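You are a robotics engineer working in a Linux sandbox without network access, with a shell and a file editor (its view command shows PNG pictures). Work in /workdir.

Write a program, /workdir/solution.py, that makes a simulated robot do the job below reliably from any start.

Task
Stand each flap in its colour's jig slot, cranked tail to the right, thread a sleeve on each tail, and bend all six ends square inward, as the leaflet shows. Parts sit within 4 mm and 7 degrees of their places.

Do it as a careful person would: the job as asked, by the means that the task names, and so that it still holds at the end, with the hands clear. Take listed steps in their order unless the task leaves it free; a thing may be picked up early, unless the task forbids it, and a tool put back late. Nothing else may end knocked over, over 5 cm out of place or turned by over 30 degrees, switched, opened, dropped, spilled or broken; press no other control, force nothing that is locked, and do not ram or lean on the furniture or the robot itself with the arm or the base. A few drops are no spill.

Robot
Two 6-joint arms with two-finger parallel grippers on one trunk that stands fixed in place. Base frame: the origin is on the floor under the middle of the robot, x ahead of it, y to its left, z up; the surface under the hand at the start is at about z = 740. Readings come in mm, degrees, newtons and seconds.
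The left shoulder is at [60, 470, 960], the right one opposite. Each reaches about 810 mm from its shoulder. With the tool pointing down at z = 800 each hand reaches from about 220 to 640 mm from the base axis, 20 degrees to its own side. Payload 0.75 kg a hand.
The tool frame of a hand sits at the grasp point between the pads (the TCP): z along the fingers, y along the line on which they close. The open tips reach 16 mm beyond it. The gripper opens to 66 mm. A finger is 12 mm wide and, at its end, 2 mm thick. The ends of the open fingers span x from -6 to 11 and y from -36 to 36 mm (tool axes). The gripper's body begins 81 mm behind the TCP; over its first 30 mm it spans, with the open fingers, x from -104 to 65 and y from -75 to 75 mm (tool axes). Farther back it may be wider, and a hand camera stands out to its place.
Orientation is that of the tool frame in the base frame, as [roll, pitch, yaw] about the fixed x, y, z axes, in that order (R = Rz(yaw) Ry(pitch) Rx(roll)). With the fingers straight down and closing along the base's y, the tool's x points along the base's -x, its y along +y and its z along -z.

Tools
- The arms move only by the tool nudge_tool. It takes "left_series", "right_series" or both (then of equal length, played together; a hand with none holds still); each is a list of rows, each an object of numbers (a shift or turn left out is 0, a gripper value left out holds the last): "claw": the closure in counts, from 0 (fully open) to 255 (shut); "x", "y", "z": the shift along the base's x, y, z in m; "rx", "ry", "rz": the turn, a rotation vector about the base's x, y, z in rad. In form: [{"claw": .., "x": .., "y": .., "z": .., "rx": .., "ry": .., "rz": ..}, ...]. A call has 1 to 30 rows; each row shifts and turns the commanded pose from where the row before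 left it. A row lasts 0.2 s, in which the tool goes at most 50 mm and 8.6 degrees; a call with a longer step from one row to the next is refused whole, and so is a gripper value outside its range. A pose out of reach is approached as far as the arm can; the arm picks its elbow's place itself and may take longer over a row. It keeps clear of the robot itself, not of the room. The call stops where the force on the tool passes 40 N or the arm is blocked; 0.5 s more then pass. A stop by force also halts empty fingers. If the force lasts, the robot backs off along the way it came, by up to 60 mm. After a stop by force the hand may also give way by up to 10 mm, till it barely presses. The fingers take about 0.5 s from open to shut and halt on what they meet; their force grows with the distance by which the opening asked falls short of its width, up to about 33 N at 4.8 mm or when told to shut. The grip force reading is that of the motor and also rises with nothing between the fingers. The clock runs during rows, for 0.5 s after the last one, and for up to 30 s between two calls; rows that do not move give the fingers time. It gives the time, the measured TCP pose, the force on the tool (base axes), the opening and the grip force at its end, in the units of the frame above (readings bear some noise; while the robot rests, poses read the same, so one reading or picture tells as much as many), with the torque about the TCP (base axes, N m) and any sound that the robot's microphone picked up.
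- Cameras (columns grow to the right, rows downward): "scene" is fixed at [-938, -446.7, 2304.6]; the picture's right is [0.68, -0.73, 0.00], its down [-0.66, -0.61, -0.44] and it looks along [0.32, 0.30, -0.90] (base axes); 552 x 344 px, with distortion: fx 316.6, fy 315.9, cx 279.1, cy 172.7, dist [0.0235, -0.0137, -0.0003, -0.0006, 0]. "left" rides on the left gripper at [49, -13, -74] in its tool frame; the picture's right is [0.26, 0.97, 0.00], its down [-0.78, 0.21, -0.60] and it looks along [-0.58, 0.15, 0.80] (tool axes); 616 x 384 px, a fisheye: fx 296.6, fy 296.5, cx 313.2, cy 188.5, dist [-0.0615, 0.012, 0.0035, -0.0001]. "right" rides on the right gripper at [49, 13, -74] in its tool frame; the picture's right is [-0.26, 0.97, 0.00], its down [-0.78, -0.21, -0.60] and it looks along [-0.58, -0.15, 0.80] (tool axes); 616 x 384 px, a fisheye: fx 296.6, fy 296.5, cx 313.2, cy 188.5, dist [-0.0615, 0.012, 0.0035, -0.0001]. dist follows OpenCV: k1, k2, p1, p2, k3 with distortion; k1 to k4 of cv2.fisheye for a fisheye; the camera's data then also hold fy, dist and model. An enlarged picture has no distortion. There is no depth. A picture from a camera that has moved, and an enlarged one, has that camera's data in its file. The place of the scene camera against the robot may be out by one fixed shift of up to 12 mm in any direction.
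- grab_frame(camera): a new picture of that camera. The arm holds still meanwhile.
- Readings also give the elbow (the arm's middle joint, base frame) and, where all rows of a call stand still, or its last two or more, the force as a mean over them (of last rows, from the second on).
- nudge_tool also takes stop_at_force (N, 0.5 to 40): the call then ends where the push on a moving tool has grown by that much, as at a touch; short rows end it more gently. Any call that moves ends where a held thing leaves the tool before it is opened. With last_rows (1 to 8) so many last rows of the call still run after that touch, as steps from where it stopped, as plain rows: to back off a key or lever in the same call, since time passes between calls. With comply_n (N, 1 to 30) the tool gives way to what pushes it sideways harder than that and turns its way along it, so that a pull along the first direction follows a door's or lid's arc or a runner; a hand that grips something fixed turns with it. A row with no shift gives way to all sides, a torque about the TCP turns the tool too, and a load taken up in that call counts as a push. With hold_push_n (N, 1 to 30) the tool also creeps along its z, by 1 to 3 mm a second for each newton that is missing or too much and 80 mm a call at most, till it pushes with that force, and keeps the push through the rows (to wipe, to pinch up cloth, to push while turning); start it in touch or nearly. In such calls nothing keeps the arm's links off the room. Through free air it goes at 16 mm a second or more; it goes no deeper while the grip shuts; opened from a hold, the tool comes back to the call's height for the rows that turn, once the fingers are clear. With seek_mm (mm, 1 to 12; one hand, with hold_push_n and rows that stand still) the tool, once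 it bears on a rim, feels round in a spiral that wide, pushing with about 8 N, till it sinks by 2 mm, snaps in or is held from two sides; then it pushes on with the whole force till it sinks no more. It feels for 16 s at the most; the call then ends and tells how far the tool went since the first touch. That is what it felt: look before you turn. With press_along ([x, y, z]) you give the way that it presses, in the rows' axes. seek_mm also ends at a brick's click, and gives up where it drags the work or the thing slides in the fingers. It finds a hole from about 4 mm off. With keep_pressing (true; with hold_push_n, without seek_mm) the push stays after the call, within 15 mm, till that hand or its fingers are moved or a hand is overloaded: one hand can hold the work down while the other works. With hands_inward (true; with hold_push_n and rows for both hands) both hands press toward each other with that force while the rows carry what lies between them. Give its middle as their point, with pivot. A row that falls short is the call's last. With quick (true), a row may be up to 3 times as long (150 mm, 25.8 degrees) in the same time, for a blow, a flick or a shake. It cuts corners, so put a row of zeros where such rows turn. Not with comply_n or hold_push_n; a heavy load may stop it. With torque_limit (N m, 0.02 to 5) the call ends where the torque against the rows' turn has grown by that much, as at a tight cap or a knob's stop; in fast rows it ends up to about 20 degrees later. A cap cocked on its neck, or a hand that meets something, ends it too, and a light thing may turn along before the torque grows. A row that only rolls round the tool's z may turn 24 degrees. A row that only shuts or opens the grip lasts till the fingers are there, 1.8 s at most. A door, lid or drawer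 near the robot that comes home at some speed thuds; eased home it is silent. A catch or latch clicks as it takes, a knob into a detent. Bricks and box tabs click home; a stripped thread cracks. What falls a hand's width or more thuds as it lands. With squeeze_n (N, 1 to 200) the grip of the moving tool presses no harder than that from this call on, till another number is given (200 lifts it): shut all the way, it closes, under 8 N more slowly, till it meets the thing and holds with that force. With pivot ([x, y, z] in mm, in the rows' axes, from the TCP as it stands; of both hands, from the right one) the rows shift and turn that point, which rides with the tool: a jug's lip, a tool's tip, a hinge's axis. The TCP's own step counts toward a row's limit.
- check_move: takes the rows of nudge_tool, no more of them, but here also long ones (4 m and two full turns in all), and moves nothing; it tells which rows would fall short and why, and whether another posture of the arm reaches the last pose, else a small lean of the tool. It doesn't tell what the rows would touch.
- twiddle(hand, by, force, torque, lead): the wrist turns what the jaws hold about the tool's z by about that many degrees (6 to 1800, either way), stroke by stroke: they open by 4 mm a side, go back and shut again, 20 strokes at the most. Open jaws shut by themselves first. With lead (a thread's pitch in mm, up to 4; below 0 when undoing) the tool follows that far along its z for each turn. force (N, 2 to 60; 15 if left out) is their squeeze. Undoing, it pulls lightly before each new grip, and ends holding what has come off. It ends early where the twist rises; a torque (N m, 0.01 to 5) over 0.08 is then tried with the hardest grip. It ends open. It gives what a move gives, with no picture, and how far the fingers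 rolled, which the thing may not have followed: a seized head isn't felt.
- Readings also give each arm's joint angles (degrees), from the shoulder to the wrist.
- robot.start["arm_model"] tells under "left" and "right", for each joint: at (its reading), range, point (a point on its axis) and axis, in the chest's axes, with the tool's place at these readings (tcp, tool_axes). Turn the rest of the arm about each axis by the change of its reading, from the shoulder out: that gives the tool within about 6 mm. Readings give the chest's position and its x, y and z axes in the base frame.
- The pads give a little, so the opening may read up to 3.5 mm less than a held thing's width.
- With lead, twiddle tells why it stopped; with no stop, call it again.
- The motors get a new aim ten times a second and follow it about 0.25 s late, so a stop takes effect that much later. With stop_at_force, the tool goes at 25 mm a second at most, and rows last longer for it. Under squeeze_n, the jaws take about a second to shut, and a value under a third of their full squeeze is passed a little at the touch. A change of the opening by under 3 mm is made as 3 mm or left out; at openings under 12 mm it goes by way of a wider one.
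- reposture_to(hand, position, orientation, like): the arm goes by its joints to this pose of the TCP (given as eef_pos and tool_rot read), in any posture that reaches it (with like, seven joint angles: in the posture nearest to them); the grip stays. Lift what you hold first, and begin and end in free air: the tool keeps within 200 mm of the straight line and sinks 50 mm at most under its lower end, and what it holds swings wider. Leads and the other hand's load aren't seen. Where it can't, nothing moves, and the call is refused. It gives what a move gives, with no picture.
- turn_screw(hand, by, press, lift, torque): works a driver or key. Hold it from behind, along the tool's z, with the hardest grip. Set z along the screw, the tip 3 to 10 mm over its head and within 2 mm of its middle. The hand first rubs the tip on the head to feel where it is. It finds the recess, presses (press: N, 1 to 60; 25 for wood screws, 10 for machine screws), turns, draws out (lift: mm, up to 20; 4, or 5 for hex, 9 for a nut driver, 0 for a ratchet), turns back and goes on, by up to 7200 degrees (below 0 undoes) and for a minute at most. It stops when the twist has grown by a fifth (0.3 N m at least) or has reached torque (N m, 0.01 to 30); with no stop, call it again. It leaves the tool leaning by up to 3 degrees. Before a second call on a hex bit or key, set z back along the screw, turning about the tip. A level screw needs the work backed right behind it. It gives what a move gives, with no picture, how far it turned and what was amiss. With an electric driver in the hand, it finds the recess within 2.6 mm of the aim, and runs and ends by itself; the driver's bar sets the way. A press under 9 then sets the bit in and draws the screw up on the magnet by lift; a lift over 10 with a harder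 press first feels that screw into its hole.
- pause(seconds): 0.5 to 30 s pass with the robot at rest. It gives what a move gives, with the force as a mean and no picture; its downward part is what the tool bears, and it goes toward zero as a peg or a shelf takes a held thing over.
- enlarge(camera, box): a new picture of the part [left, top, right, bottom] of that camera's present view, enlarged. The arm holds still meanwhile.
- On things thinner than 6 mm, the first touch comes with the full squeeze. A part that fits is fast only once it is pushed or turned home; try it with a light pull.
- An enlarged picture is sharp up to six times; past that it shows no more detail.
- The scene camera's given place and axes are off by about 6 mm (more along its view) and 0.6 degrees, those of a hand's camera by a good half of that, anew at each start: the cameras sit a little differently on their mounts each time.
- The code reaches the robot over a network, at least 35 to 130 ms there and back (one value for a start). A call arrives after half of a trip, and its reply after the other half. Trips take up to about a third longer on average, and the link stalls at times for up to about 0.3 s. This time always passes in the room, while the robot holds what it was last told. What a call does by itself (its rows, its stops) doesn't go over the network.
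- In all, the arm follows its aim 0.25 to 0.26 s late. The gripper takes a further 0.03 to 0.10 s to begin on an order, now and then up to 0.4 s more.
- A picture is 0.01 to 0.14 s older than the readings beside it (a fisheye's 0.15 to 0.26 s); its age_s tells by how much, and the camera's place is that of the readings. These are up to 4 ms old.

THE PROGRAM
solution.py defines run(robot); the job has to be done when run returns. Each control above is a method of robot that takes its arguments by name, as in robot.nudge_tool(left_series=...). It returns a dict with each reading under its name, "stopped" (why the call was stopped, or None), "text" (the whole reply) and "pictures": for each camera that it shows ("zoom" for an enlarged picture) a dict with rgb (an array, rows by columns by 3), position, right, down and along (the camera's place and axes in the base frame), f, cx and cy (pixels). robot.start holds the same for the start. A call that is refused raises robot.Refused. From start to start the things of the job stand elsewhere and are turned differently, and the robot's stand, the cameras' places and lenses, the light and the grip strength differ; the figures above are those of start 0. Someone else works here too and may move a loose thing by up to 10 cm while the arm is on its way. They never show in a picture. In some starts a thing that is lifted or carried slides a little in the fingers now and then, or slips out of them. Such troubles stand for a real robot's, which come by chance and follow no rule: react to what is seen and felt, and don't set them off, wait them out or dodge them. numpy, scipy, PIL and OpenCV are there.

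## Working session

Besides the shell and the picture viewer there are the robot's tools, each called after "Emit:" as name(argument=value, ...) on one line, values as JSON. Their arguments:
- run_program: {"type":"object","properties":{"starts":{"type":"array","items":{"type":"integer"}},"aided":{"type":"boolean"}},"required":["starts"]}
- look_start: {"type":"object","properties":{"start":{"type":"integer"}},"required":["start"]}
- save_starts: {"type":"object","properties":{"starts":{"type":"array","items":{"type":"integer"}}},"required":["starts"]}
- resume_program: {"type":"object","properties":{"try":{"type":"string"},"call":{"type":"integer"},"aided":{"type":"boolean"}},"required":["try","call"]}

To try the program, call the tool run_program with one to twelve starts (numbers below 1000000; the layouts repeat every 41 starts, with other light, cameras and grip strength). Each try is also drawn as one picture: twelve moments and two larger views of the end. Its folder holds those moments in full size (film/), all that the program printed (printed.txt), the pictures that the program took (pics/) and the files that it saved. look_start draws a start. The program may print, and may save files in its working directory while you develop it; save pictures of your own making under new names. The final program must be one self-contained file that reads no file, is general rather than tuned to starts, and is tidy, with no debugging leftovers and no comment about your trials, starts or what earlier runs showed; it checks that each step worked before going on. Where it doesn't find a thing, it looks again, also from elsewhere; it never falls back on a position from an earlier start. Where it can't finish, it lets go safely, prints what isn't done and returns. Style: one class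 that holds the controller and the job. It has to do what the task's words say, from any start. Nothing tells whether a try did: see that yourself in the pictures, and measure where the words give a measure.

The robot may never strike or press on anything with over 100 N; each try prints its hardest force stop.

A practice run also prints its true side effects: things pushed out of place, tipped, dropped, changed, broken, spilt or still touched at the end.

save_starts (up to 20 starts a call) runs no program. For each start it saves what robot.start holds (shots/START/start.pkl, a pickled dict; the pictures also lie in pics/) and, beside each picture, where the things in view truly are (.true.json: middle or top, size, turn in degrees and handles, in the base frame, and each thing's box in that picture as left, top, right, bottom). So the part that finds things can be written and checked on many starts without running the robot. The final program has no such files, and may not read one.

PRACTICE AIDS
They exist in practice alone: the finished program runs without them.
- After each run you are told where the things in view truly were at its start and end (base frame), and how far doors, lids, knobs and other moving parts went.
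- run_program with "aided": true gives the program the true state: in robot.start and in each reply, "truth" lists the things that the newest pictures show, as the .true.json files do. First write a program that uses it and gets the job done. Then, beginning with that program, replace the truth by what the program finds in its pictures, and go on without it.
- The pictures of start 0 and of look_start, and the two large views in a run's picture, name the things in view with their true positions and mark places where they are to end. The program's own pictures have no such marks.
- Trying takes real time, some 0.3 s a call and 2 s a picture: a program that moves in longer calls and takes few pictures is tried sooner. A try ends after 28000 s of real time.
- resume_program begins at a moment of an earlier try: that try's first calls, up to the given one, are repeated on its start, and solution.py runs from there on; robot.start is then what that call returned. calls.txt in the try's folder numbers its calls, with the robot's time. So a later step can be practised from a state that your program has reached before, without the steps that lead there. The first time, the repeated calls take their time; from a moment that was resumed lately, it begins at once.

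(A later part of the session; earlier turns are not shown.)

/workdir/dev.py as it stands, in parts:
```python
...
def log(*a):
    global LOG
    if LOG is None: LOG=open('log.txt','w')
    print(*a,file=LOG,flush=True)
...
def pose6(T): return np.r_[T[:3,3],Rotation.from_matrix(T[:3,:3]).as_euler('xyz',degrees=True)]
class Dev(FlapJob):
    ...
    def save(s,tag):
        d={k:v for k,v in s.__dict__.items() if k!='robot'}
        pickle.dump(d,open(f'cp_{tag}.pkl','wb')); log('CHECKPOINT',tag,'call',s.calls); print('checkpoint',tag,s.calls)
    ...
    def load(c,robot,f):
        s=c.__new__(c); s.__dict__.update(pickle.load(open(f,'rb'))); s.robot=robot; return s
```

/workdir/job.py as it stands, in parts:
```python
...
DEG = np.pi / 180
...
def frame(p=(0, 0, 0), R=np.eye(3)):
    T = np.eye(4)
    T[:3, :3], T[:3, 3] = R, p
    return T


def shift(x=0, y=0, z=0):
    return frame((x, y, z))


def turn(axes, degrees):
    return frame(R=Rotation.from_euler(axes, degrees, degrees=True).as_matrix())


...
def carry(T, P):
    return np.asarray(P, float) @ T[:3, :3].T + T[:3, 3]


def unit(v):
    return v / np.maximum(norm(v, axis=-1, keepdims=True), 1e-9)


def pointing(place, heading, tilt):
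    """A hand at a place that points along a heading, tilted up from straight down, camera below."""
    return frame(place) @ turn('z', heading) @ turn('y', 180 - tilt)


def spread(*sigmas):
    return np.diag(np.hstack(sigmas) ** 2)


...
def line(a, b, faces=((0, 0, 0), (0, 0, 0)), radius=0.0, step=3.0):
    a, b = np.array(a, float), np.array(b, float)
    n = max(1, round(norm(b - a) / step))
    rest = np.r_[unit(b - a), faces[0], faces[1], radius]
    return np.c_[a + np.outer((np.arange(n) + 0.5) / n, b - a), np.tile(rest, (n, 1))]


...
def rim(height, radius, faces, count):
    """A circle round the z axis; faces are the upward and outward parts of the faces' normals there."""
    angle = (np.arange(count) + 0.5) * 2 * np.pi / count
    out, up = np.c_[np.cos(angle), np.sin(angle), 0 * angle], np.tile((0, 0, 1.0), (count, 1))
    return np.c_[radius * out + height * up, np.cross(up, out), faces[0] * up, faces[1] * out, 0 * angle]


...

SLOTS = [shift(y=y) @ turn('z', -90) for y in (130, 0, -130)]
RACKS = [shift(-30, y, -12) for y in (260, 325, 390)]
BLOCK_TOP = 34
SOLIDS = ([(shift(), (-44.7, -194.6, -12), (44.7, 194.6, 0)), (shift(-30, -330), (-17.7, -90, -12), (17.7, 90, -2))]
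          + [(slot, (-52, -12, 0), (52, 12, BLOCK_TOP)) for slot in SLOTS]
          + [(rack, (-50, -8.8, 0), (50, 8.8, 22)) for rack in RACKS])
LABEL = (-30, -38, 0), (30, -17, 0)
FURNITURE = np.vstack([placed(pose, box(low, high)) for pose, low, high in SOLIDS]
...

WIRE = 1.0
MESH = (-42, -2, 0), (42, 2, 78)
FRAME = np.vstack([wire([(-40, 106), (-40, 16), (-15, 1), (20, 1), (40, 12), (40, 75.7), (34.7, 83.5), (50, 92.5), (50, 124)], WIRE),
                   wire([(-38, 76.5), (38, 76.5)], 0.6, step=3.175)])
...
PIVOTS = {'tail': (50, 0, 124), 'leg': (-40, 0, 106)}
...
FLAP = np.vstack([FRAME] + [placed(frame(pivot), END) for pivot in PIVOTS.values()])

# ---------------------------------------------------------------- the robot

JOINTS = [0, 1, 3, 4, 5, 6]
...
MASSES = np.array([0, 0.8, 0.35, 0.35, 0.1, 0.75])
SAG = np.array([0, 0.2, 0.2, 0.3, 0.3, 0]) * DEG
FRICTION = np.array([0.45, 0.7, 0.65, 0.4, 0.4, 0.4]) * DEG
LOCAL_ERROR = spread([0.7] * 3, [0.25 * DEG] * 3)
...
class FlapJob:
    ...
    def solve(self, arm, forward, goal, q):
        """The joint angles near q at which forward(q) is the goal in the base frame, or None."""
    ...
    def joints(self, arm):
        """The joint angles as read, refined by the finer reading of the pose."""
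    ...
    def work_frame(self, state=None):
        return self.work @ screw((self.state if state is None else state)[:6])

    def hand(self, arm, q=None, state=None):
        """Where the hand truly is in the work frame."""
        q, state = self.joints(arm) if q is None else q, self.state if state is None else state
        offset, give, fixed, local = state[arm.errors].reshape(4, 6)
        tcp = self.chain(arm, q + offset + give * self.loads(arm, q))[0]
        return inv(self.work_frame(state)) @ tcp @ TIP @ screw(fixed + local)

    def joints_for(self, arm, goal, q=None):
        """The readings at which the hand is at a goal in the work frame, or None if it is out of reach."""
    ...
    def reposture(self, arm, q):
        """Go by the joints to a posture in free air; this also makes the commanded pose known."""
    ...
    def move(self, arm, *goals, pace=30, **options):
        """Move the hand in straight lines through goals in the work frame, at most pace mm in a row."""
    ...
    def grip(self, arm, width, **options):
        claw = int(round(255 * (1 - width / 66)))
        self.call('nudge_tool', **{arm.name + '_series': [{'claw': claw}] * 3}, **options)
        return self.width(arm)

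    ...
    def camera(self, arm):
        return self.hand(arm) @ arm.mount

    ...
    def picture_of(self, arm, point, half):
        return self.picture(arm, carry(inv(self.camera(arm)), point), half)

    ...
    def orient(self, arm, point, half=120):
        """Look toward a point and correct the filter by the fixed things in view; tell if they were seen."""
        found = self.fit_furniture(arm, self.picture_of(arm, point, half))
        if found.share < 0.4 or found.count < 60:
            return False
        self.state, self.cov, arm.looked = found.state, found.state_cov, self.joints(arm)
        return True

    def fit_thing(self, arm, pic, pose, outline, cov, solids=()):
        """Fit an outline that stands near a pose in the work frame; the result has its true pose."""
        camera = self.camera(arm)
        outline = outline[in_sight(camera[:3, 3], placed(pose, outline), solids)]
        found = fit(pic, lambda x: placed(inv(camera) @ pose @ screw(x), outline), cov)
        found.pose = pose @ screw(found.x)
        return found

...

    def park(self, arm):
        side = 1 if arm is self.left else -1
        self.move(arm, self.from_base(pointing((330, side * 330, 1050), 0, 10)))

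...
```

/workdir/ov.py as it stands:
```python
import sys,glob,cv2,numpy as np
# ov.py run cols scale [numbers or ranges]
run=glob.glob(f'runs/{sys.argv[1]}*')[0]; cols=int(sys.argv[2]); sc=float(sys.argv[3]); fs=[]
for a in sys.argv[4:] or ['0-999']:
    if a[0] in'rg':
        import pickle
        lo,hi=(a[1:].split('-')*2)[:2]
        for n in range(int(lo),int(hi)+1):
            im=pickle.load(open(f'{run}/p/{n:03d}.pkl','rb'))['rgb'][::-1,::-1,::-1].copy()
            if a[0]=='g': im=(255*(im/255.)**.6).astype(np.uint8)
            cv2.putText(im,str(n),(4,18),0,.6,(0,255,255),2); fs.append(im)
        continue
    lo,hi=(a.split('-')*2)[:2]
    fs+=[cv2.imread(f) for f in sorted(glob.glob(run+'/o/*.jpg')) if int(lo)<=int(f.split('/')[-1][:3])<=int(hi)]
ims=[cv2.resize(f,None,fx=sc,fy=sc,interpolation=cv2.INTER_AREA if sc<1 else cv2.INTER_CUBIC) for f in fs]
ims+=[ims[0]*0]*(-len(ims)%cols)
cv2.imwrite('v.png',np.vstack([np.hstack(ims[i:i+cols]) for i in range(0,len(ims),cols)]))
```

Emit:
resume_program(try="012_start0", call=50)

```text
start 0: the program ran to its end; ended at 115 s after 30 calls; force stops 0; side effects: none; picture: runs/013_start0/film.png
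truly, at the start (base frame, mm): green leaf flap middle [435.0, 88.0, 820.0], turned 0.0 degrees; barrel sleeve middle [430.0, -510.0, 775.0], turned -90.0 degrees; white leaf flap middle [435.0, 23.0, 820.0], turned 0.0 degrees; barrel sleeve middle [430.0, -570.0, 775.0], turned -90.0 degrees; black leaf flap middle [435.0, 153.0, 820.0], turned 0.0 degrees; barrel sleeve middle [430.0, -630.0, 775.0], turned -90.0 degrees; black flap leg end middle [390.0, 155.0, 880.0], turned to -0.0 degrees (shut -110.0, open 110.0); green flap leg end middle [390.0, 90.0, 880.0], turned to -0.0 degrees (shut -110.0, open 110.0); white flap leg end middle [390.0, 25.0, 880.0], turned to 0.0 degrees (shut -110.0, open 110.0); flap jig middle [460.0, -240.0, 781.0], turned -90.0 degrees; flap work board middle [430.0, -240.0, 760.0], turned -90.0 degrees
truly, at the end (base frame, mm): green leaf flap middle [458.0, -114.0, 836.0], turned -90.0 degrees; barrel sleeve middle [430.0, -510.0, 775.0], turned -90.0 degrees; white leaf flap middle [435.0, 23.0, 820.0], turned 0.0 degrees; barrel sleeve middle [430.0, -570.0, 775.0], turned -90.0 degrees; black leaf flap middle [435.0, 153.0, 820.0], turned 0.0 degrees; barrel sleeve middle [430.0, -630.0, 775.0], turned -90.0 degrees; green flap tail end middle [454.0, -159.0, 914.0], turned to 0.0 degrees (shut -110.0, open 110.0); green flap leg end middle [454.0, -69.0, 896.0], turned to -0.0 degrees (shut -110.0, open 110.0); flap jig middle [460.0, -240.0, 781.0], turned -90.0 degrees; flap work board middle [430.0, -240.0, 760.0], turned -90.0 degrees; white flap leg end middle [390.0, 25.0, 880.0], turned to -0.0 degrees (shut -110.0, open 110.0); black flap leg end middle [390.0, 155.0, 880.0], turned to -0.0 degrees (shut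 -110.0, open 110.0); black flap tail end middle [480.0, 156.0, 898.0], turned to 0.0 degrees (shut -110.0, open 110.0)
truly, parts that move: black flap leg end turns from -110 (shut) to 110 (open) degrees: -0 at the start, -0 to -0 on the way, -0 at the end; green flap leg end turns from -110 (shut) to 110 (open) degrees: -0 at the start, -0 to -0 on the way, -0 at the end; white flap leg end turns from -110 (shut) to 110 (open) degrees: 0 at the start, 0 to 0 on the way, -0 at the end; green flap tail end turns from -110 (shut) to 110 (open) degrees: 0 at the start, 0 to 0 on the way, 0 at the end; black flap tail end turns from -110 (shut) to 110 (open) degrees: 0 at the start, 0 to 0 on the way, 0 at the end; white flap tail end turns from -110 (shut) to 110 (open) degrees: -0 at the start, -0 to -0 on the way, 0 at the end
checkpoint mouth 66
checkpoint one 80
```

```bash
cd /workdir; cat runs/013*/log.txt; python ov.py 013 4 0.72 22-33 r33
```

```text
move c51 t77 right run at [-135.6  119.   341.3] err [0.5 0.5 3.3] q [ 50. -14. 107.   5.  40.  -7.] dq [ 0.   -0.11 -0.25 -0.02 -0.13  0.09] F [1.0, 1.4, 1.1] w 66.0
  fit p22 fit_thing<run share 0.82 n 173 chi 0 x [-1.18 -0.34 -1.55  0.14 -0.22 -0.06] sd [0.58 0.4  0.26 0.16 0.17 0.15] 0.1s
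grip c53 right 40 -> 39.9 0.1 [-0.3, 0.0, -0.1]
move c54 t81 right run at [-70.7 160.1 279. ] err [ 0.3 -0.9  0.8] q [ 36.  12.  86.  39.  62. -66.] dq [-0.1  -0.22  0.22  0.08 -0.14 -0.39] F [-0.9, -1.1, 0.2] w 39.9
  fit p23 fit_thing<run share 0.86 n 219 chi 1 x [ 0.18  0.42  0.08 -0.16  0.01  0.18] sd [0.87 0.12 0.32 0.08 0.26 0.1 ] 0.0s
move c56 t84 right run at [-69.  210.2 232.2] err [-0.1  0.3  3.8] q [ 41.  19.  84.  40.  55. -66.] dq [ 0.01 -0.33 -0.07  0.11 -0.01 -0.25] F [-1.1, 0.3, -0.3] w 39.9
  fit p24 fit_thing<run share 0.84 n 201 chi 1 x [ 0.4  -0.33  0.26  0.04  0.09  0.12] sd [0.78 0.11 0.18 0.08 0.25 0.09] 0.0s
grip c58 right 0 -> 0.7 33.0 [-1.1, -1.3, 0.2]
grip c59 left 40 -> 40.6 0.1 [-0.6, 0.2, -0.3]
move c60 t89 left run at [-67.4 308.8 277.5] err [ 0.2  1.2 -2.1] q [ 37.  13.  85.  41.  60. -66.] dq [-0.08  0.05  0.19 -0.18  0.04 -0.03] F [-0.6, 2.2, -2.0] w 40.6
move c61 t94 left park at [-133.8  565.9  279.7] err [0.1 0.1 0.3] q [ 32. -16. 106.  -6.  81.  34.] dq [ 0.05 -0.21  0.16 -0.1  -0.26  0.18] F [-2.3, 1.1, -1.3] w 40.6
move c62 t97 right run at [  0.6 106.2 115.8] err [0.6 0.6 4.3] q [ 25.  29.  93.  53.  55. -97.] dq [ 0.05 -0.34 -0.36 -0.43  0.29  0.44] F [-0.7, -0.2, -0.5] w 0.7
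  fit p25 fit_furniture<orient share 0.83 n 180 chi 1 x [ 0.02 -0.48  0.55 -0.19 -0.05  0.01] sd [0.36 0.54 0.47 0.11 0.1  0.1 ] 0.0s
  fit p26 fit_thing<run share 0.84 n 42 chi 0 x [ 0.07  0.54  0.02  0.32 -0.04  0.1 ] sd [1.3  0.18 1.19 0.32 0.97 0.16] 0.0s
move c65 t99 right run at [ -0.2 106.8  92.5] err [0.  1.2 1.1] q [  25.   31.   94.   56.   53. -101.] dq [ 0.04  0.01 -0.11  0.26  0.13 -0.16] F [-0.9, -0.2, -0.5] w 0.7
  fit p27 fit_furniture<orient share 0.83 n 218 chi 1 x [-0.24 -0.2  -0.26 -0.12 -0.    0.  ] sd [0.25 0.4  0.4  0.09 0.09 0.1 ] 0.0s
foot [-1.17  0.21 41.24  0.04  0.36  0.08]
CHECKPOINT mouth call 66
move c67 t101 right run at [ -0.9 105.2  80.3] err [-0.7 -0.4  0.8] q [  25.   32.   95.   57.   52. -102.] dq [-0.04 -0.23  0.33  0.3  -0.06 -0.38] F [-2.0, -0.3, 0.0] w 0.7
  fit p28 fit_furniture<orient share 0.81 n 242 chi 1 x [-0.02 -0.21 -0.32 -0.    0.03  0.07] sd [0.2  0.3  0.36 0.08 0.08 0.08] 0.0s
foot [ 0.54 -0.82 28.75  0.03  0.16  0.04]
move c69 t103 right run at [  0.  105.2  64.6] err [ 0.2 -0.4 -1.9] q [  25.   34.   95.   58.   51. -104.] dq [-0.04  0.21  0.01  0.09 -0.12 -0.1 ] F [-0.8, -0.2, 0.5] w 0.7
  fit p29 fit_furniture<orient share 0.82 n 278 chi 4 x [ 0.05  0.66  0.61  0.01  0.02 -0.07] sd [0.14 0.2  0.17 0.05 0.07 0.07] 0.0s
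foot [-0.22  0.43 13.61 -0.02 -0.11 -0.07]
move c71 t105 right run at [  0.3 106.6  57.2] err [0.6 1.  0.8] q [  25.   35.   95.   59.   50. -106.] dq [ 0.06  0.09 -0.34 -0.17  0.17  0.15] F [-2.0, -0.6, -0.6] w 0.7
  fit p30 fit_furniture<orient share 0.82 n 273 chi 1 x [ 0.3  -0.19  0.06  0.03 -0.01  0.02] sd [0.12 0.17 0.16 0.05 0.06 0.07] 0.0s
foot [-1.05  0.18  5.57  0.04 -0.    0.18]
move c73 t107 right run at [  0.4 107.   55. ] err [0.6 1.4 3.5] q [  25.   35.   95.   60.   50. -107.] dq [ 0.03 -0.28 -0.06  0.34  0.11 -0.2 ] F [-2.2, -0.3, 2.4] w 0.7
  fit p31 fit_furniture<orient share 0.81 n 272 chi 0 x [ 0.04 -0.02  0.02  0.01 -0.02 -0.  ] sd [0.11 0.15 0.16 0.05 0.06 0.07] 0.0s
foot [-1.71  0.84  3.63  0.27  0.38  0.02]
grip c75 right 30 -> 29.7 0.0 [-3.4, -1.2, 0.4]
move c76 t110 right run at [  0.9  57.2 101.2] err [ 1.1  1.1 -2.3] q [  19.   27.   98.   55.   57. -105.] dq [ 0.07  0.6  -0.56 -0.12  0.17  0.27] F [-0.7, 0.6, -1.4] w 29.7
grip c77 right 66 -> 65.7 0.1 [-0.2, 0.7, -0.7]
move c78 t115 right run at [-127.5   41.9  187. ] err [-1.9 -2.7 -0.7] q [ 52. -12. 133. -44.  26.  58.] dq [ 0.   -0.48  0.52  0.13  0.17  0.02] F [-1.2, -1.9, -0.1] w 65.7
  fit p32 fit_furniture<orient share 0.91 n 357 chi 1 x [ 0.17  0.47 -0.54 -0.07 -0.05  0.13] sd [0.59 0.51 0.43 0.09 0.1  0.07] 0.0s
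  fit p33 fit_thing<run share 0.87 n 155 chi 12 x [-0.76  0.75  3.51  2.99 -0.04  0.32] sd [0.4  0.65 0.34 0.31 0.15 0.25] 0.1s
CHECKPOINT one call 80
```

View /workdir/v.png

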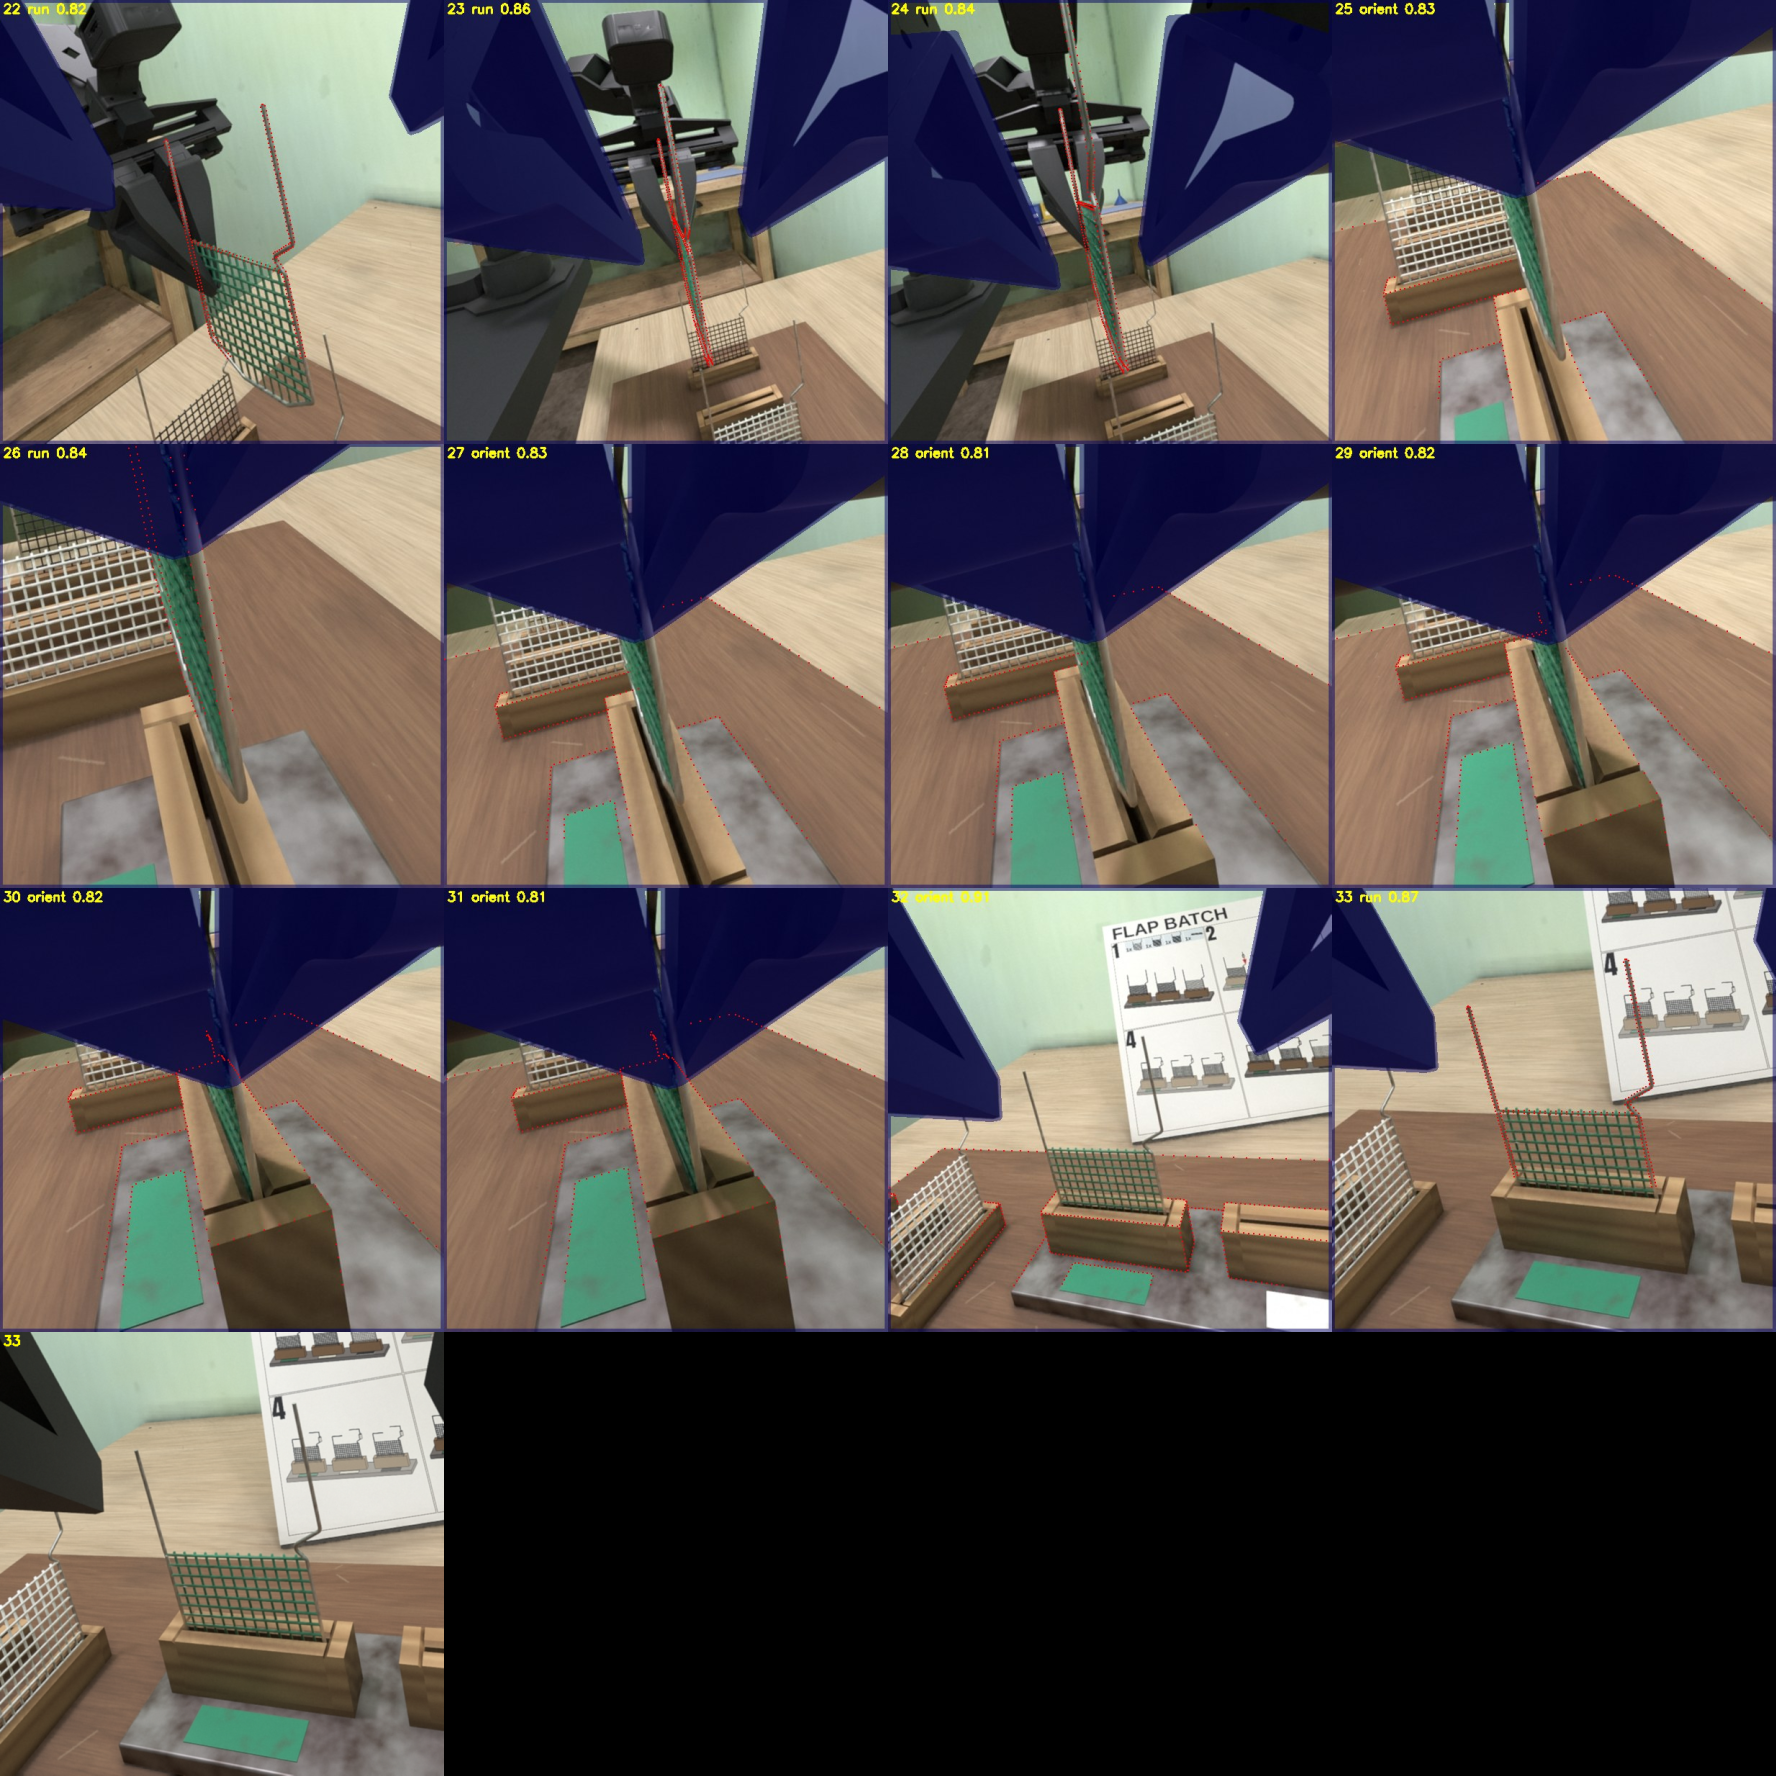

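```bash
cd /workdir; python - <<'E'
s=open('job.py').read()
s=s.replace("SLOTS = [shift(y=y) @ turn('z', -90) for y in (130, 0, -130)]","SLOTS = [shift(0, y, 4) @ turn('z', -90) for y in (130, 0, -130)]")
s=s.replace("BLOCK_TOP = 34","SLOT_DEPTH = 30").replace("(slot, (-52, -12, 0), (52, 12, BLOCK_TOP))","(slot, (-52, -12, -4), (52, 12, SLOT_DEPTH))").replace("LABEL = (-30, -38, 0), (30, -17, 0)","LABEL = (-30, -38, -4), (30, -17, -4)").replace("WIRE = 1.0","WIRE = 0.95")
open('job.py','w').write(s)
E
cat > solution.py <<'E'
import sys; sys.path.insert(0,'/workdir')
from dev import *
def run(robot):
    j=Dev.load(robot,'/workdir/runs/013_start0/cp_one.pkl'); L,R=j.left,j.right
    i=1; F=j.flaps[i]; S=SLOTS[0]
    stage=F@pointing((50,-90,200),90,85)
    q=j.joints_for(R,stage,np.radians([30,0,120,0,-60,0])); log(q/DEG)
    j.reposture(R,q); log(j.joints(R)/DEG)
    for end,sg in(('tail',-1),('leg',1)):
        P=F@frame(PIVOTS[end]); G=pointing((0,6,20),90,90)
        j.grip(R,66); j.move(R,P@G@shift(z=-70)); j.orient(R,carry(S,(0,0,15)),150)
        f=j.fit_thing(R,j.picture_of(R,carry(F,(10,0,110)),130),F,FRAME,spread(1,.5,.3,.4*DEG,.5*DEG,.3*DEG),SOLIDS); F=f.pose; P=F@frame(PIVOTS[end])
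        j.grip(R,20); j.move(R,P@G,pace=12); j.picture_of(R,P[:3,3],150)
        j.save(end)
        j.grip(R,0)
        for a in range(0,90,30):
            j.move(R,*[P@turn('y',sg*(a+k))@G for k in(5,10,15,20,25,30)]); j.picture_of(R,P[:3,3],190); log('T',j.reading['right_torque'])
        j.grip(R,12); j.picture_of(R,P[:3,3],150); j.move(R,j.hand(R)@shift(z=-60))
        j.grip(R,66); j.move(R,F@pointing((0,-90,150),90,85)); j.picture_of(R,carry(F,(0,0,90)),130)
E
```

```text
(no output)
```

Emit:
resume_program(try="013_start0", call=80)

```text
start 0: the program ran to its end; ended at 178 s after 41 calls; force stops 0; side effects: none; picture: runs/014_start0/film.png
truly, at the start (base frame, mm): green leaf flap middle [435.0, 88.0, 820.0], turned 0.0 degrees; barrel sleeve middle [430.0, -510.0, 775.0], turned -90.0 degrees; white leaf flap middle [435.0, 23.0, 820.0], turned 0.0 degrees; barrel sleeve middle [430.0, -570.0, 775.0], turned -90.0 degrees; black leaf flap middle [435.0, 153.0, 820.0], turned 0.0 degrees; barrel sleeve middle [430.0, -630.0, 775.0], turned -90.0 degrees; black flap leg end middle [390.0, 155.0, 880.0], turned to -0.0 degrees (shut -110.0, open 110.0); green flap leg end middle [390.0, 90.0, 880.0], turned to -0.0 degrees (shut -110.0, open 110.0); white flap leg end middle [390.0, 25.0, 880.0], turned to 0.0 degrees (shut -110.0, open 110.0); flap jig middle [460.0, -240.0, 781.0], turned -90.0 degrees; flap work board middle [430.0, -240.0, 760.0], turned -90.0 degrees
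truly, at the end (base frame, mm): green leaf flap middle [458.0, -115.0, 836.0], turned -90.0 degrees; white leaf flap middle [435.0, 23.0, 820.0], turned 0.0 degrees; black leaf flap middle [435.0, 153.0, 820.0], turned 0.0 degrees; green flap tail end middle [455.0, -144.0, 899.0], turned to 87.2 degrees (shut -110.0, open 110.0); green flap leg end middle [455.0, -86.0, 881.0], turned to 86.4 degrees (shut -110.0, open 110.0); white flap leg end middle [390.0, 25.0, 880.0], turned to -0.0 degrees (shut -110.0, open 110.0); white flap tail end middle [480.0, 26.0, 898.0], turned to 0.0 degrees (shut -110.0, open 110.0); flap jig middle [460.0, -240.0, 781.0], turned -90.0 degrees; flap work board middle [430.0, -240.0, 760.0], turned -90.0 degrees; black flap tail end middle [480.0, 156.0, 898.0], turned to 0.0 degrees (shut -110.0, open 110.0)
truly, parts that move: black flap leg end turns from -110 (shut) to 110 (open) degrees: -0 at the start, -0 to -0 on the way, -0 at the end; green flap leg end turns from -110 (shut) to 110 (open) degrees: -0 at the start, -0 to 86.4 on the way, 86.4 at the end; white flap leg end turns from -110 (shut) to 110 (open) degrees: 0 at the start, 0 to 0 on the way, -0 at the end; white flap tail end turns from -110 (shut) to 110 (open) degrees: 0 at the start, 0 to 0 on the way, 0 at the end; black flap tail end turns from -110 (shut) to 110 (open) degrees: 0 at the start, 0 to 0 on the way, 0 at the end; green flap tail end turns from -110 (shut) to 110 (open) degrees: 0 at the start, 0 to 87.2 on the way, 87.2 at the end
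checkpoint tail 88
checkpoint leg 108
```

```bash
cd /workdir; cat runs/014*/log.txt; python ov.py 014 4 0.7 r35-49
```

```text
[ 72.65  18.46 126.48  75.18 -75.04 -33.41]
[ 72.16  17.54 127.02  75.08 -74.55 -33.04]
grip c82 right 66 -> 65.7 0.0 [-0.5, -4.4, 0.9]
move c83 t121 right run at [-71.3  78.4 145. ] err [-0.9 -2.   1. ] q [ 68.  32. 124.  67. -81. -22.] dq [ 0.08 -0.36  0.31  0.41 -0.02 -0.19] F [-1.4, -1.9, -0.5] w 65.7
  fit p34 fit_furniture<orient share 0.00 n 0 chi 0 x [0. 0. 0. 0. 0. 0.] sd [1.91 1.23 1.84 0.42 0.35 0.42] 0.0s
  fit p35 fit_thing<run share 0.94 n 17 chi 1 x [ 1.02 -0.01  0.03  0.01  0.3  -0.  ] sd [0.58 0.5  0.27 0.4  0.3  0.3 ] 0.0s
grip c86 right 20 -> 19.5 0.1 [-0.8, -2.3, 1.1]
move c87 t126 right run at [  1.9  78.4 146.8] err [ 2.5 -0.6 -0.6] q [ 57.  35. 116.  58. -74. -24.] dq [-0.32  0.2  -0.33 -0.09  0.18 -0.41] F [1.0, 0.4, -1.1] w 19.5
CHECKPOINT tail call 88
grip c89 right 0 -> 0.0 29.7 [1.1, 0.1, -0.2]
move c90 t131 right run at [  1.3  89.5 146.1] err [1.8 0.5 1.3] q [ 59.  36. 113.  59. -74. -54.] dq [-0.18  0.12 -0.35 -0.21 -0.11  0.59] F [2.1, 1.5, -0.4] w 0.0
T [0.26, 0.17, -0.12]
move c92 t134 right run at [  0.8  96.3 139.9] err [ 0.9 -0.1  2.4] q [ 59.  38. 111.  60. -75. -84.] dq [-0.07 -0.15 -0.19  0.08 -0.12  0.62] F [1.7, 1.9, 0.3] w 0.0
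T [0.37, 0.02, -0.13]
move c94 t138 right run at [  2.   99.4 130.6] err [1.6 0.2 3.1] q [  59.   41.  110.   60.  -76. -114.] dq [-0.17 -0.06 -0.29 -0.22 -0.28  0.27] F [3.6, 2.8, 1.2] w 0.0
T [0.21, 0.02, -0.14]
grip c96 right 12 -> 11.9 0.1 [0.8, -0.1, 0.3]
move c98 t141 right run at [-58.6  98.6 122.4] err [-0.6  0.4 -3.6] q [  68.   39.  116.   67.  -81. -112.] dq [ 0.08  0.35  0.02 -0.    0.24  0.05] F [0.3, -0.1, -0.2] w 11.9
grip c99 right 66 -> 66.0 0.0 [0.7, 0.3, -1.4]
move c100 t148 right run at [-96.6 128.7 148.7] err [0.4 0.2 0.1] q [ 74.  32. 116.  76. -77. -31.] dq [-0.06  0.04 -0.05 -0.11  0.   -0.09] F [1.0, 0.6, 0.5] w 66.0
grip c102 right 66 -> 66.0 0.0 [1.2, -1.1, 0.0]
move c103 t151 right run at [-68.  166.3 125.6] err [ 2.  -2.5 -0.6] q [ 72.  43. 103.  72. -79. -32.] dq [-0.35 -0.11  0.39 -0.26  0.13 -0.26] F [1.2, -1.3, 0.9] w 66.0
  fit p42 fit_furniture<orient share 0.82 n 186 chi 3 x [1.67 1.11 0.68 0.22 0.01 0.25] sd [0.58 0.58 0.33 0.09 0.12 0.18] 0.0s
  fit p43 fit_thing<run share 0.90 n 93 chi 7 x [-0.14 -0.11  0.77  0.07 -0.1  -0.08] sd [0.21 0.37 0.09 0.25 0.14 0.28] 0.0s
grip c106 right 20 -> 19.8 0.1 [0.2, -1.1, -0.8]
move c107 t155 right run at [ -1.6 167.  131. ] err [-1.2 -2.5  0.4] q [ 64.  46.  96.  66. -74. -34.] dq [ 0.05 -0.35  0.58  0.25 -0.18 -0.18] F [-0.3, -1.1, 1.7] w 19.8
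CHECKPOINT leg call 108
grip c109 right 0 -> 0.7 33.5 [0.1, 0.0, -0.1]
move c110 t160 right run at [  1.5 156.1 131.5] err [ 1.7 -3.5  3.6] q [ 63.  45.  99.  65. -74.  -3.] dq [-0.28 -0.39  0.2   0.09 -0.37 -0.49] F [-3.5, -4.3, 2.7] w 0.7
T [-0.25, -0.03, 0.02]
move c112 t164 right run at [  1.3 151.5 123.3] err [ 1.  -0.7  2.8] q [ 63.  46. 100.  64. -75.  30.] dq [-0.12  0.01 -0.16 -0.19 -0.54 -0.18] F [1.8, 1.9, 0.5] w 0.7
T [-0.23, -0.03, -0.06]
move c114 t168 right run at [  1.2 148.  114. ] err [ 0.4 -1.6  3.5] q [ 62.  47. 100.  63. -75.  61.] dq [-0.03 -0.35  0.03  0.33 -0.32 -0.56] F [-0.5, -1.5, 4.1] w 0.7
T [-0.23, -0.01, -0.03]
grip c116 right 12 -> 11.6 0.0 [-0.1, -0.8, 0.9]
move c118 t171 right run at [-61.1 148.1 107.8] err [-2.5 -0.6 -1.6] q [ 70.  45. 107.  70. -80.  65.] dq [ 0.33 -0.    0.23  0.49 -0.02  0.58] F [-0.1, 0.1, 0.0] w 11.6
grip c119 right 66 -> 65.7 0.1 [0.3, -1.1, -0.8]
move c120 t178 right run at [-96.2 129.  149.1] err [ 1.2 -0.  -0.2] q [ 75.  32. 116.  76. -77. -31.] dq [-0.18  0.02 -0.04 -0.16  0.16 -0.23] F [0.4, 1.5, -1.5] w 65.7
```

View /workdir/v.png

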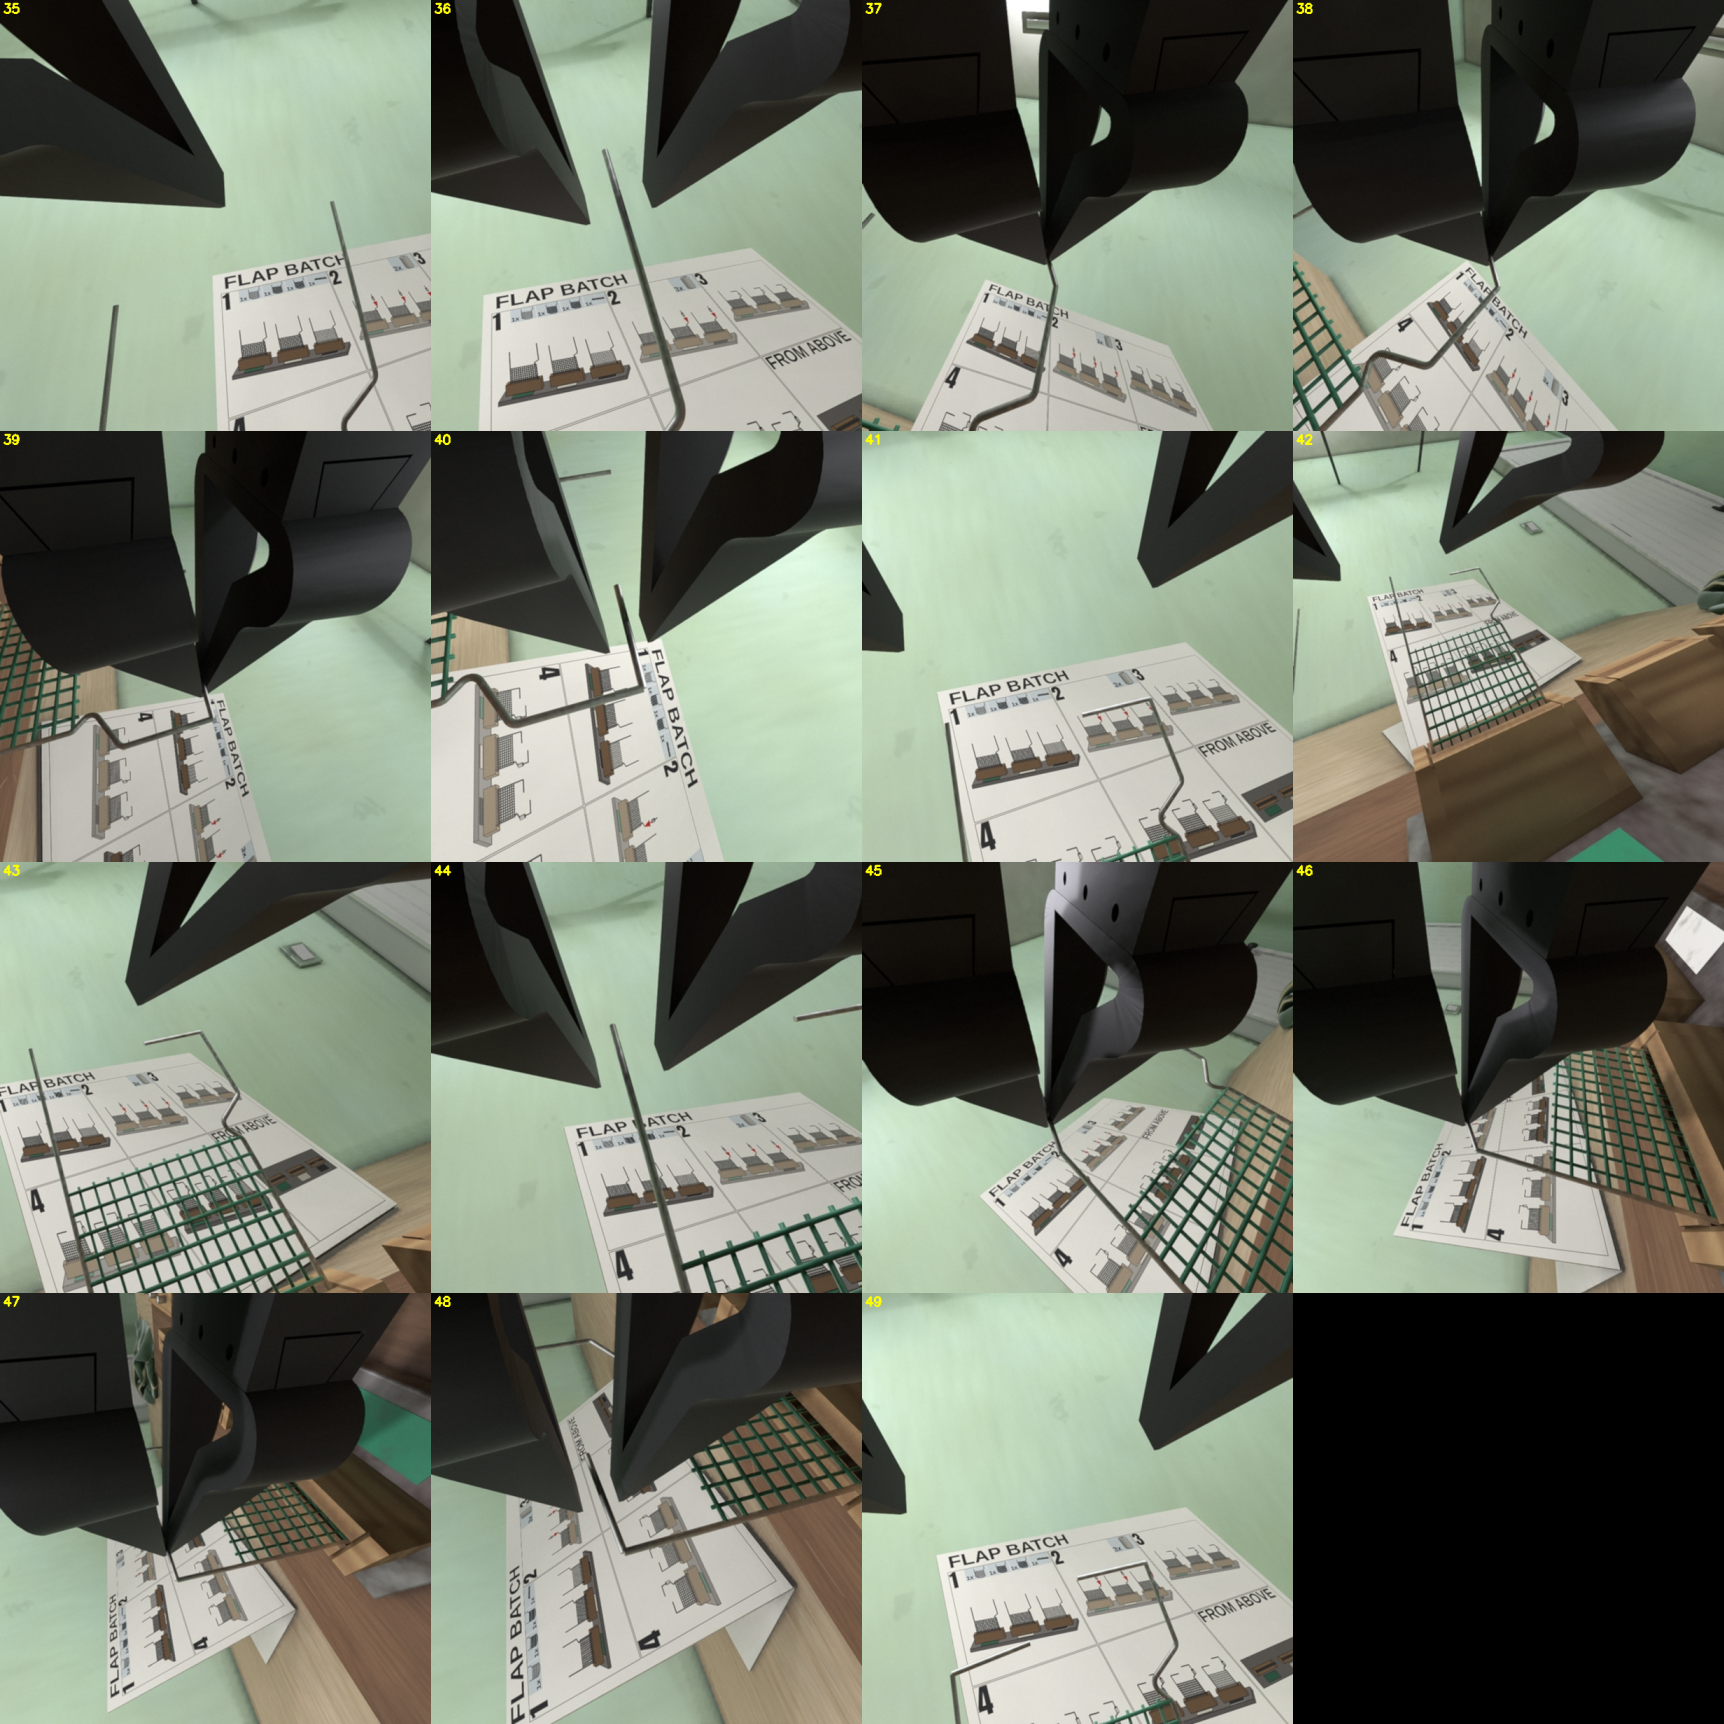

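```bash
cd /workdir; cat > mv.py <<'E'
import pickle,glob,sys,numpy as np
np.set_printoptions(precision=2,suppress=True,linewidth=200)
D=[]
for pat in sys.argv[1:]:
  for f in sorted(glob.glob(f'runs/{pat}*/moves.pkl')):
    with open(f,'rb') as h:
        try:
            while 1: D.append((f,)+pickle.load(h))
        except EOFError: pass
print(len(D))
for name in('left','right'):
  for j in range(6):
    A=[];y=[];e=[]
    for f,n,q,now,way,load,bias,SAG,FR in D:
        if n!=name or way[j]==0: continue
        aim=q-SAG*load-bias.mean(0)+way*(FR+(bias[0]-bias[1])/2)
        A.append([load[j],-way[j],-way[j]*abs(load[j]),1]); y.append(np.degrees(now-aim)[j]); e.append(np.degrees(now-q)[j])
    A=np.array(A);y=np.array(y); x=np.linalg.solve(A.T@A+.05*np.eye(4),A.T@y)
    print(name,j,len(y),'sag,fr,fr*load,const',x,'res %.2f'%np.std(y-A@x),'was %.2f'%np.sqrt(np.mean(np.square(e))),'load',A[:,0].min().round(2),A[:,0].max().round(2))
E
python mv.py 011 012 013 014
```

```text
48
left 0 11 sag,fr,fr*load,const [0.   0.26 0.   0.01] res 0.19 was 0.24 load 0.0 0.0
left 1 12 sag,fr,fr*load,const [ 0.18  0.35  0.05 -0.18] res 0.09 was 0.21 load 3.4 7.05
left 2 12 sag,fr,fr*load,const [0.2  0.48 0.02 0.07] res 0.20 was 0.24 load 2.85 4.04
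left 3 12 sag,fr,fr*load,const [ 0.06  0.34 -0.01 -0.08] res 0.17 was 0.22 load -0.46 0.41
left 4 12 sag,fr,fr*load,const [ 0.34  0.36 -0.48 -0.07] res 0.18 was 0.23 load -0.24 0.4
left 5 12 sag,fr,fr*load,const [-0.    0.29  0.07  0.05] res 0.30 was 0.35 load -0.0 0.0
right 0 31 sag,fr,fr*load,const [ 0.    0.32  0.   -0.06] res 0.16 was 0.17 load 0.0 0.0
right 1 36 sag,fr,fr*load,const [ 0.16 -0.05  0.11 -0.01] res 0.21 was 0.28 load 2.94 7.58
right 2 35 sag,fr,fr*load,const [ 0.25  0.36  0.03 -0.36] res 0.25 was 0.30 load 1.82 4.29
right 3 36 sag,fr,fr*load,const [ 0.49  0.13 -0.01 -0.01] res 0.20 was 0.25 load -0.49 0.41
right 4 36 sag,fr,fr*load,const [ 0.15  0.12 -0.2   0.03] res 0.18 was 0.23 load -0.2 0.69
right 5 35 sag,fr,fr*load,const [-1.5   0.38  1.12 -0.01] res 0.24 was 0.30 load -0.07 0.07
```

```bash
cd /workdir; python - <<'E'
s=open('job.py').read()
s=s.replace('''# ---------------------------------------------------------------- the robot
''','''SLEEVE_HEIGHT, SLEEVE_RADIUS = 15, 4.42
SLEEVE_PLACES = [(-30, y, -2) for y in (-270, -330, -390)]


def sleeve_outline(eye):
    """A sleeve's outline as seen from an eye in its own frame, which has its origin in the middle of its foot."""
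    out = unit(np.array([eye[1], -eye[0], 0])) * SLEEVE_RADIUS
    sides = [line(s * out + (0, 0, 0.7), s * out + (0, 0, SLEEVE_HEIGHT - 0.7), step=0.6) for s in (1, -1)]
    top, foot = rim(SLEEVE_HEIGHT - 0.2, 4.2, (1, 0), 36), rim(0.2, 4.2, (0, 1), 48)
    return np.vstack(sides + [top[top[:, :2] @ eye[:2] < 0], foot, rim(SLEEVE_HEIGHT - 0.3, 2.2, (1, 0), 20)])


# ---------------------------------------------------------------- the robot
''')
s=s.replace("SAG = np.array([0, 0.2, 0.2, 0.3, 0.3, 0]) * DEG","SAG = np.array([0, 0.16, 0.19, 0.3, 0.2, 0]) * DEG").replace("FRICTION = np.array([0.45, 0.7, 0.65, 0.4, 0.4, 0.4]) * DEG","FRICTION = np.array([0.3, 0.55, 0.5, 0.2, 0.2, 0.35]) * DEG")
s=s.replace('''    def park(self, arm):''','''    def outward(self, arm, point):
        """The heading in the work frame from an arm's shoulder to a point."""
        way = point - carry(inv(self.work_frame()), arm.points[1])
        return np.arctan2(way[1], way[0]) / DEG

    def park(self, arm):''')
open('job.py','w').write(s)
E
cat > solution.py <<'E'
import sys; sys.path.insert(0,'/workdir')
from dev import *
def run(robot):
    j=Dev.load(robot,'/workdir/runs/013_start0/cp_one.pkl'); L,R=j.left,j.right; R.bias*=0
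    i=1; F=j.flaps[i]; S=SLOTS[0]
    def see(V,cov,half):
        O=sleeve_outline(carry(inv(V),j.camera(R)[:3,3]))
        return j.fit_thing(R,j.picture_of(R,carry(V,(0,0,6)),half),V,O,cov)
    V=frame(SLEEVE_PLACES[0]); hd=j.outward(R,V[:3,3])
    G=pointing((0,0,11),hd,30)@shift(0.5,0,4)
    j.move(R,shift(-120,-100,230)@turn('y',150),V@G@shift(-15,0,-130)); j.orient(R,V[:3,3],140)
    f=see(V,spread(2,2,.2,[.1*DEG]*3),45); V=f.pose
    j.grip(R,30); j.move(R,V@G@shift(z=-35)); j.orient(R,V[:3,3],140)
    f=see(V,spread(1,1,.2,[.1*DEG]*3),45); V=f.pose
    j.move(R,V@G,pace=10); j.orient(R,V[:3,3],140)
    f=see(V,spread(1,1,.2,[.1*DEG]*3),45); V=f.pose
    held=inv(j.hand(R))@V; log('held',pose6(held)); j.save('pregrip')
    j.grip(R,0)
    f=see(j.hand(R)@held,spread(1,1,1,[2*DEG]*3),32)
    j.move(R,shift(z=60)@j.hand(R))
    f=see(j.hand(R)@held,spread(1,1,1,[2*DEG]*3),32)
    tip=carry(F,(50,0,156.4)); W=frame(tip)@turn('z',j.outward(R,tip)-hd)
    j.move(R,shift(-100,-200,210)@turn('y',150),shift(z=25)@W@inv(held)@shift(z=-70)); j.orient(R,carry(S,(20,0,30)),130)
    f=j.fit_thing(R,j.picture_of(R,carry(F,(30,0,110)),90),F,FLAP,spread(1,.5,.2,1*DEG,.3*DEG,.3*DEG),SOLIDS); F=f.pose
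    tip=carry(F,(50,0,156.4)); W=frame(tip)@turn('z',j.outward(R,tip)-hd); log('tip',tip)
    j.move(R,shift(z=8)@W@inv(held),pace=15); j.orient(R,carry(S,(20,0,30)),130)
    f=j.fit_thing(R,j.picture_of(R,carry(F,(45,0,120)),75),F,FLAP,spread(1,.5,.2,1*DEG,.3*DEG,.3*DEG),SOLIDS); F=f.pose; log('tip',carry(F,(50,0,156.4)))
    f=see(j.hand(R)@held,spread(1,1,1,[2*DEG]*3),32)
    j.flaps[i]=F; j.held=held; j.save('hover')
E
```

```text
(no output)
```

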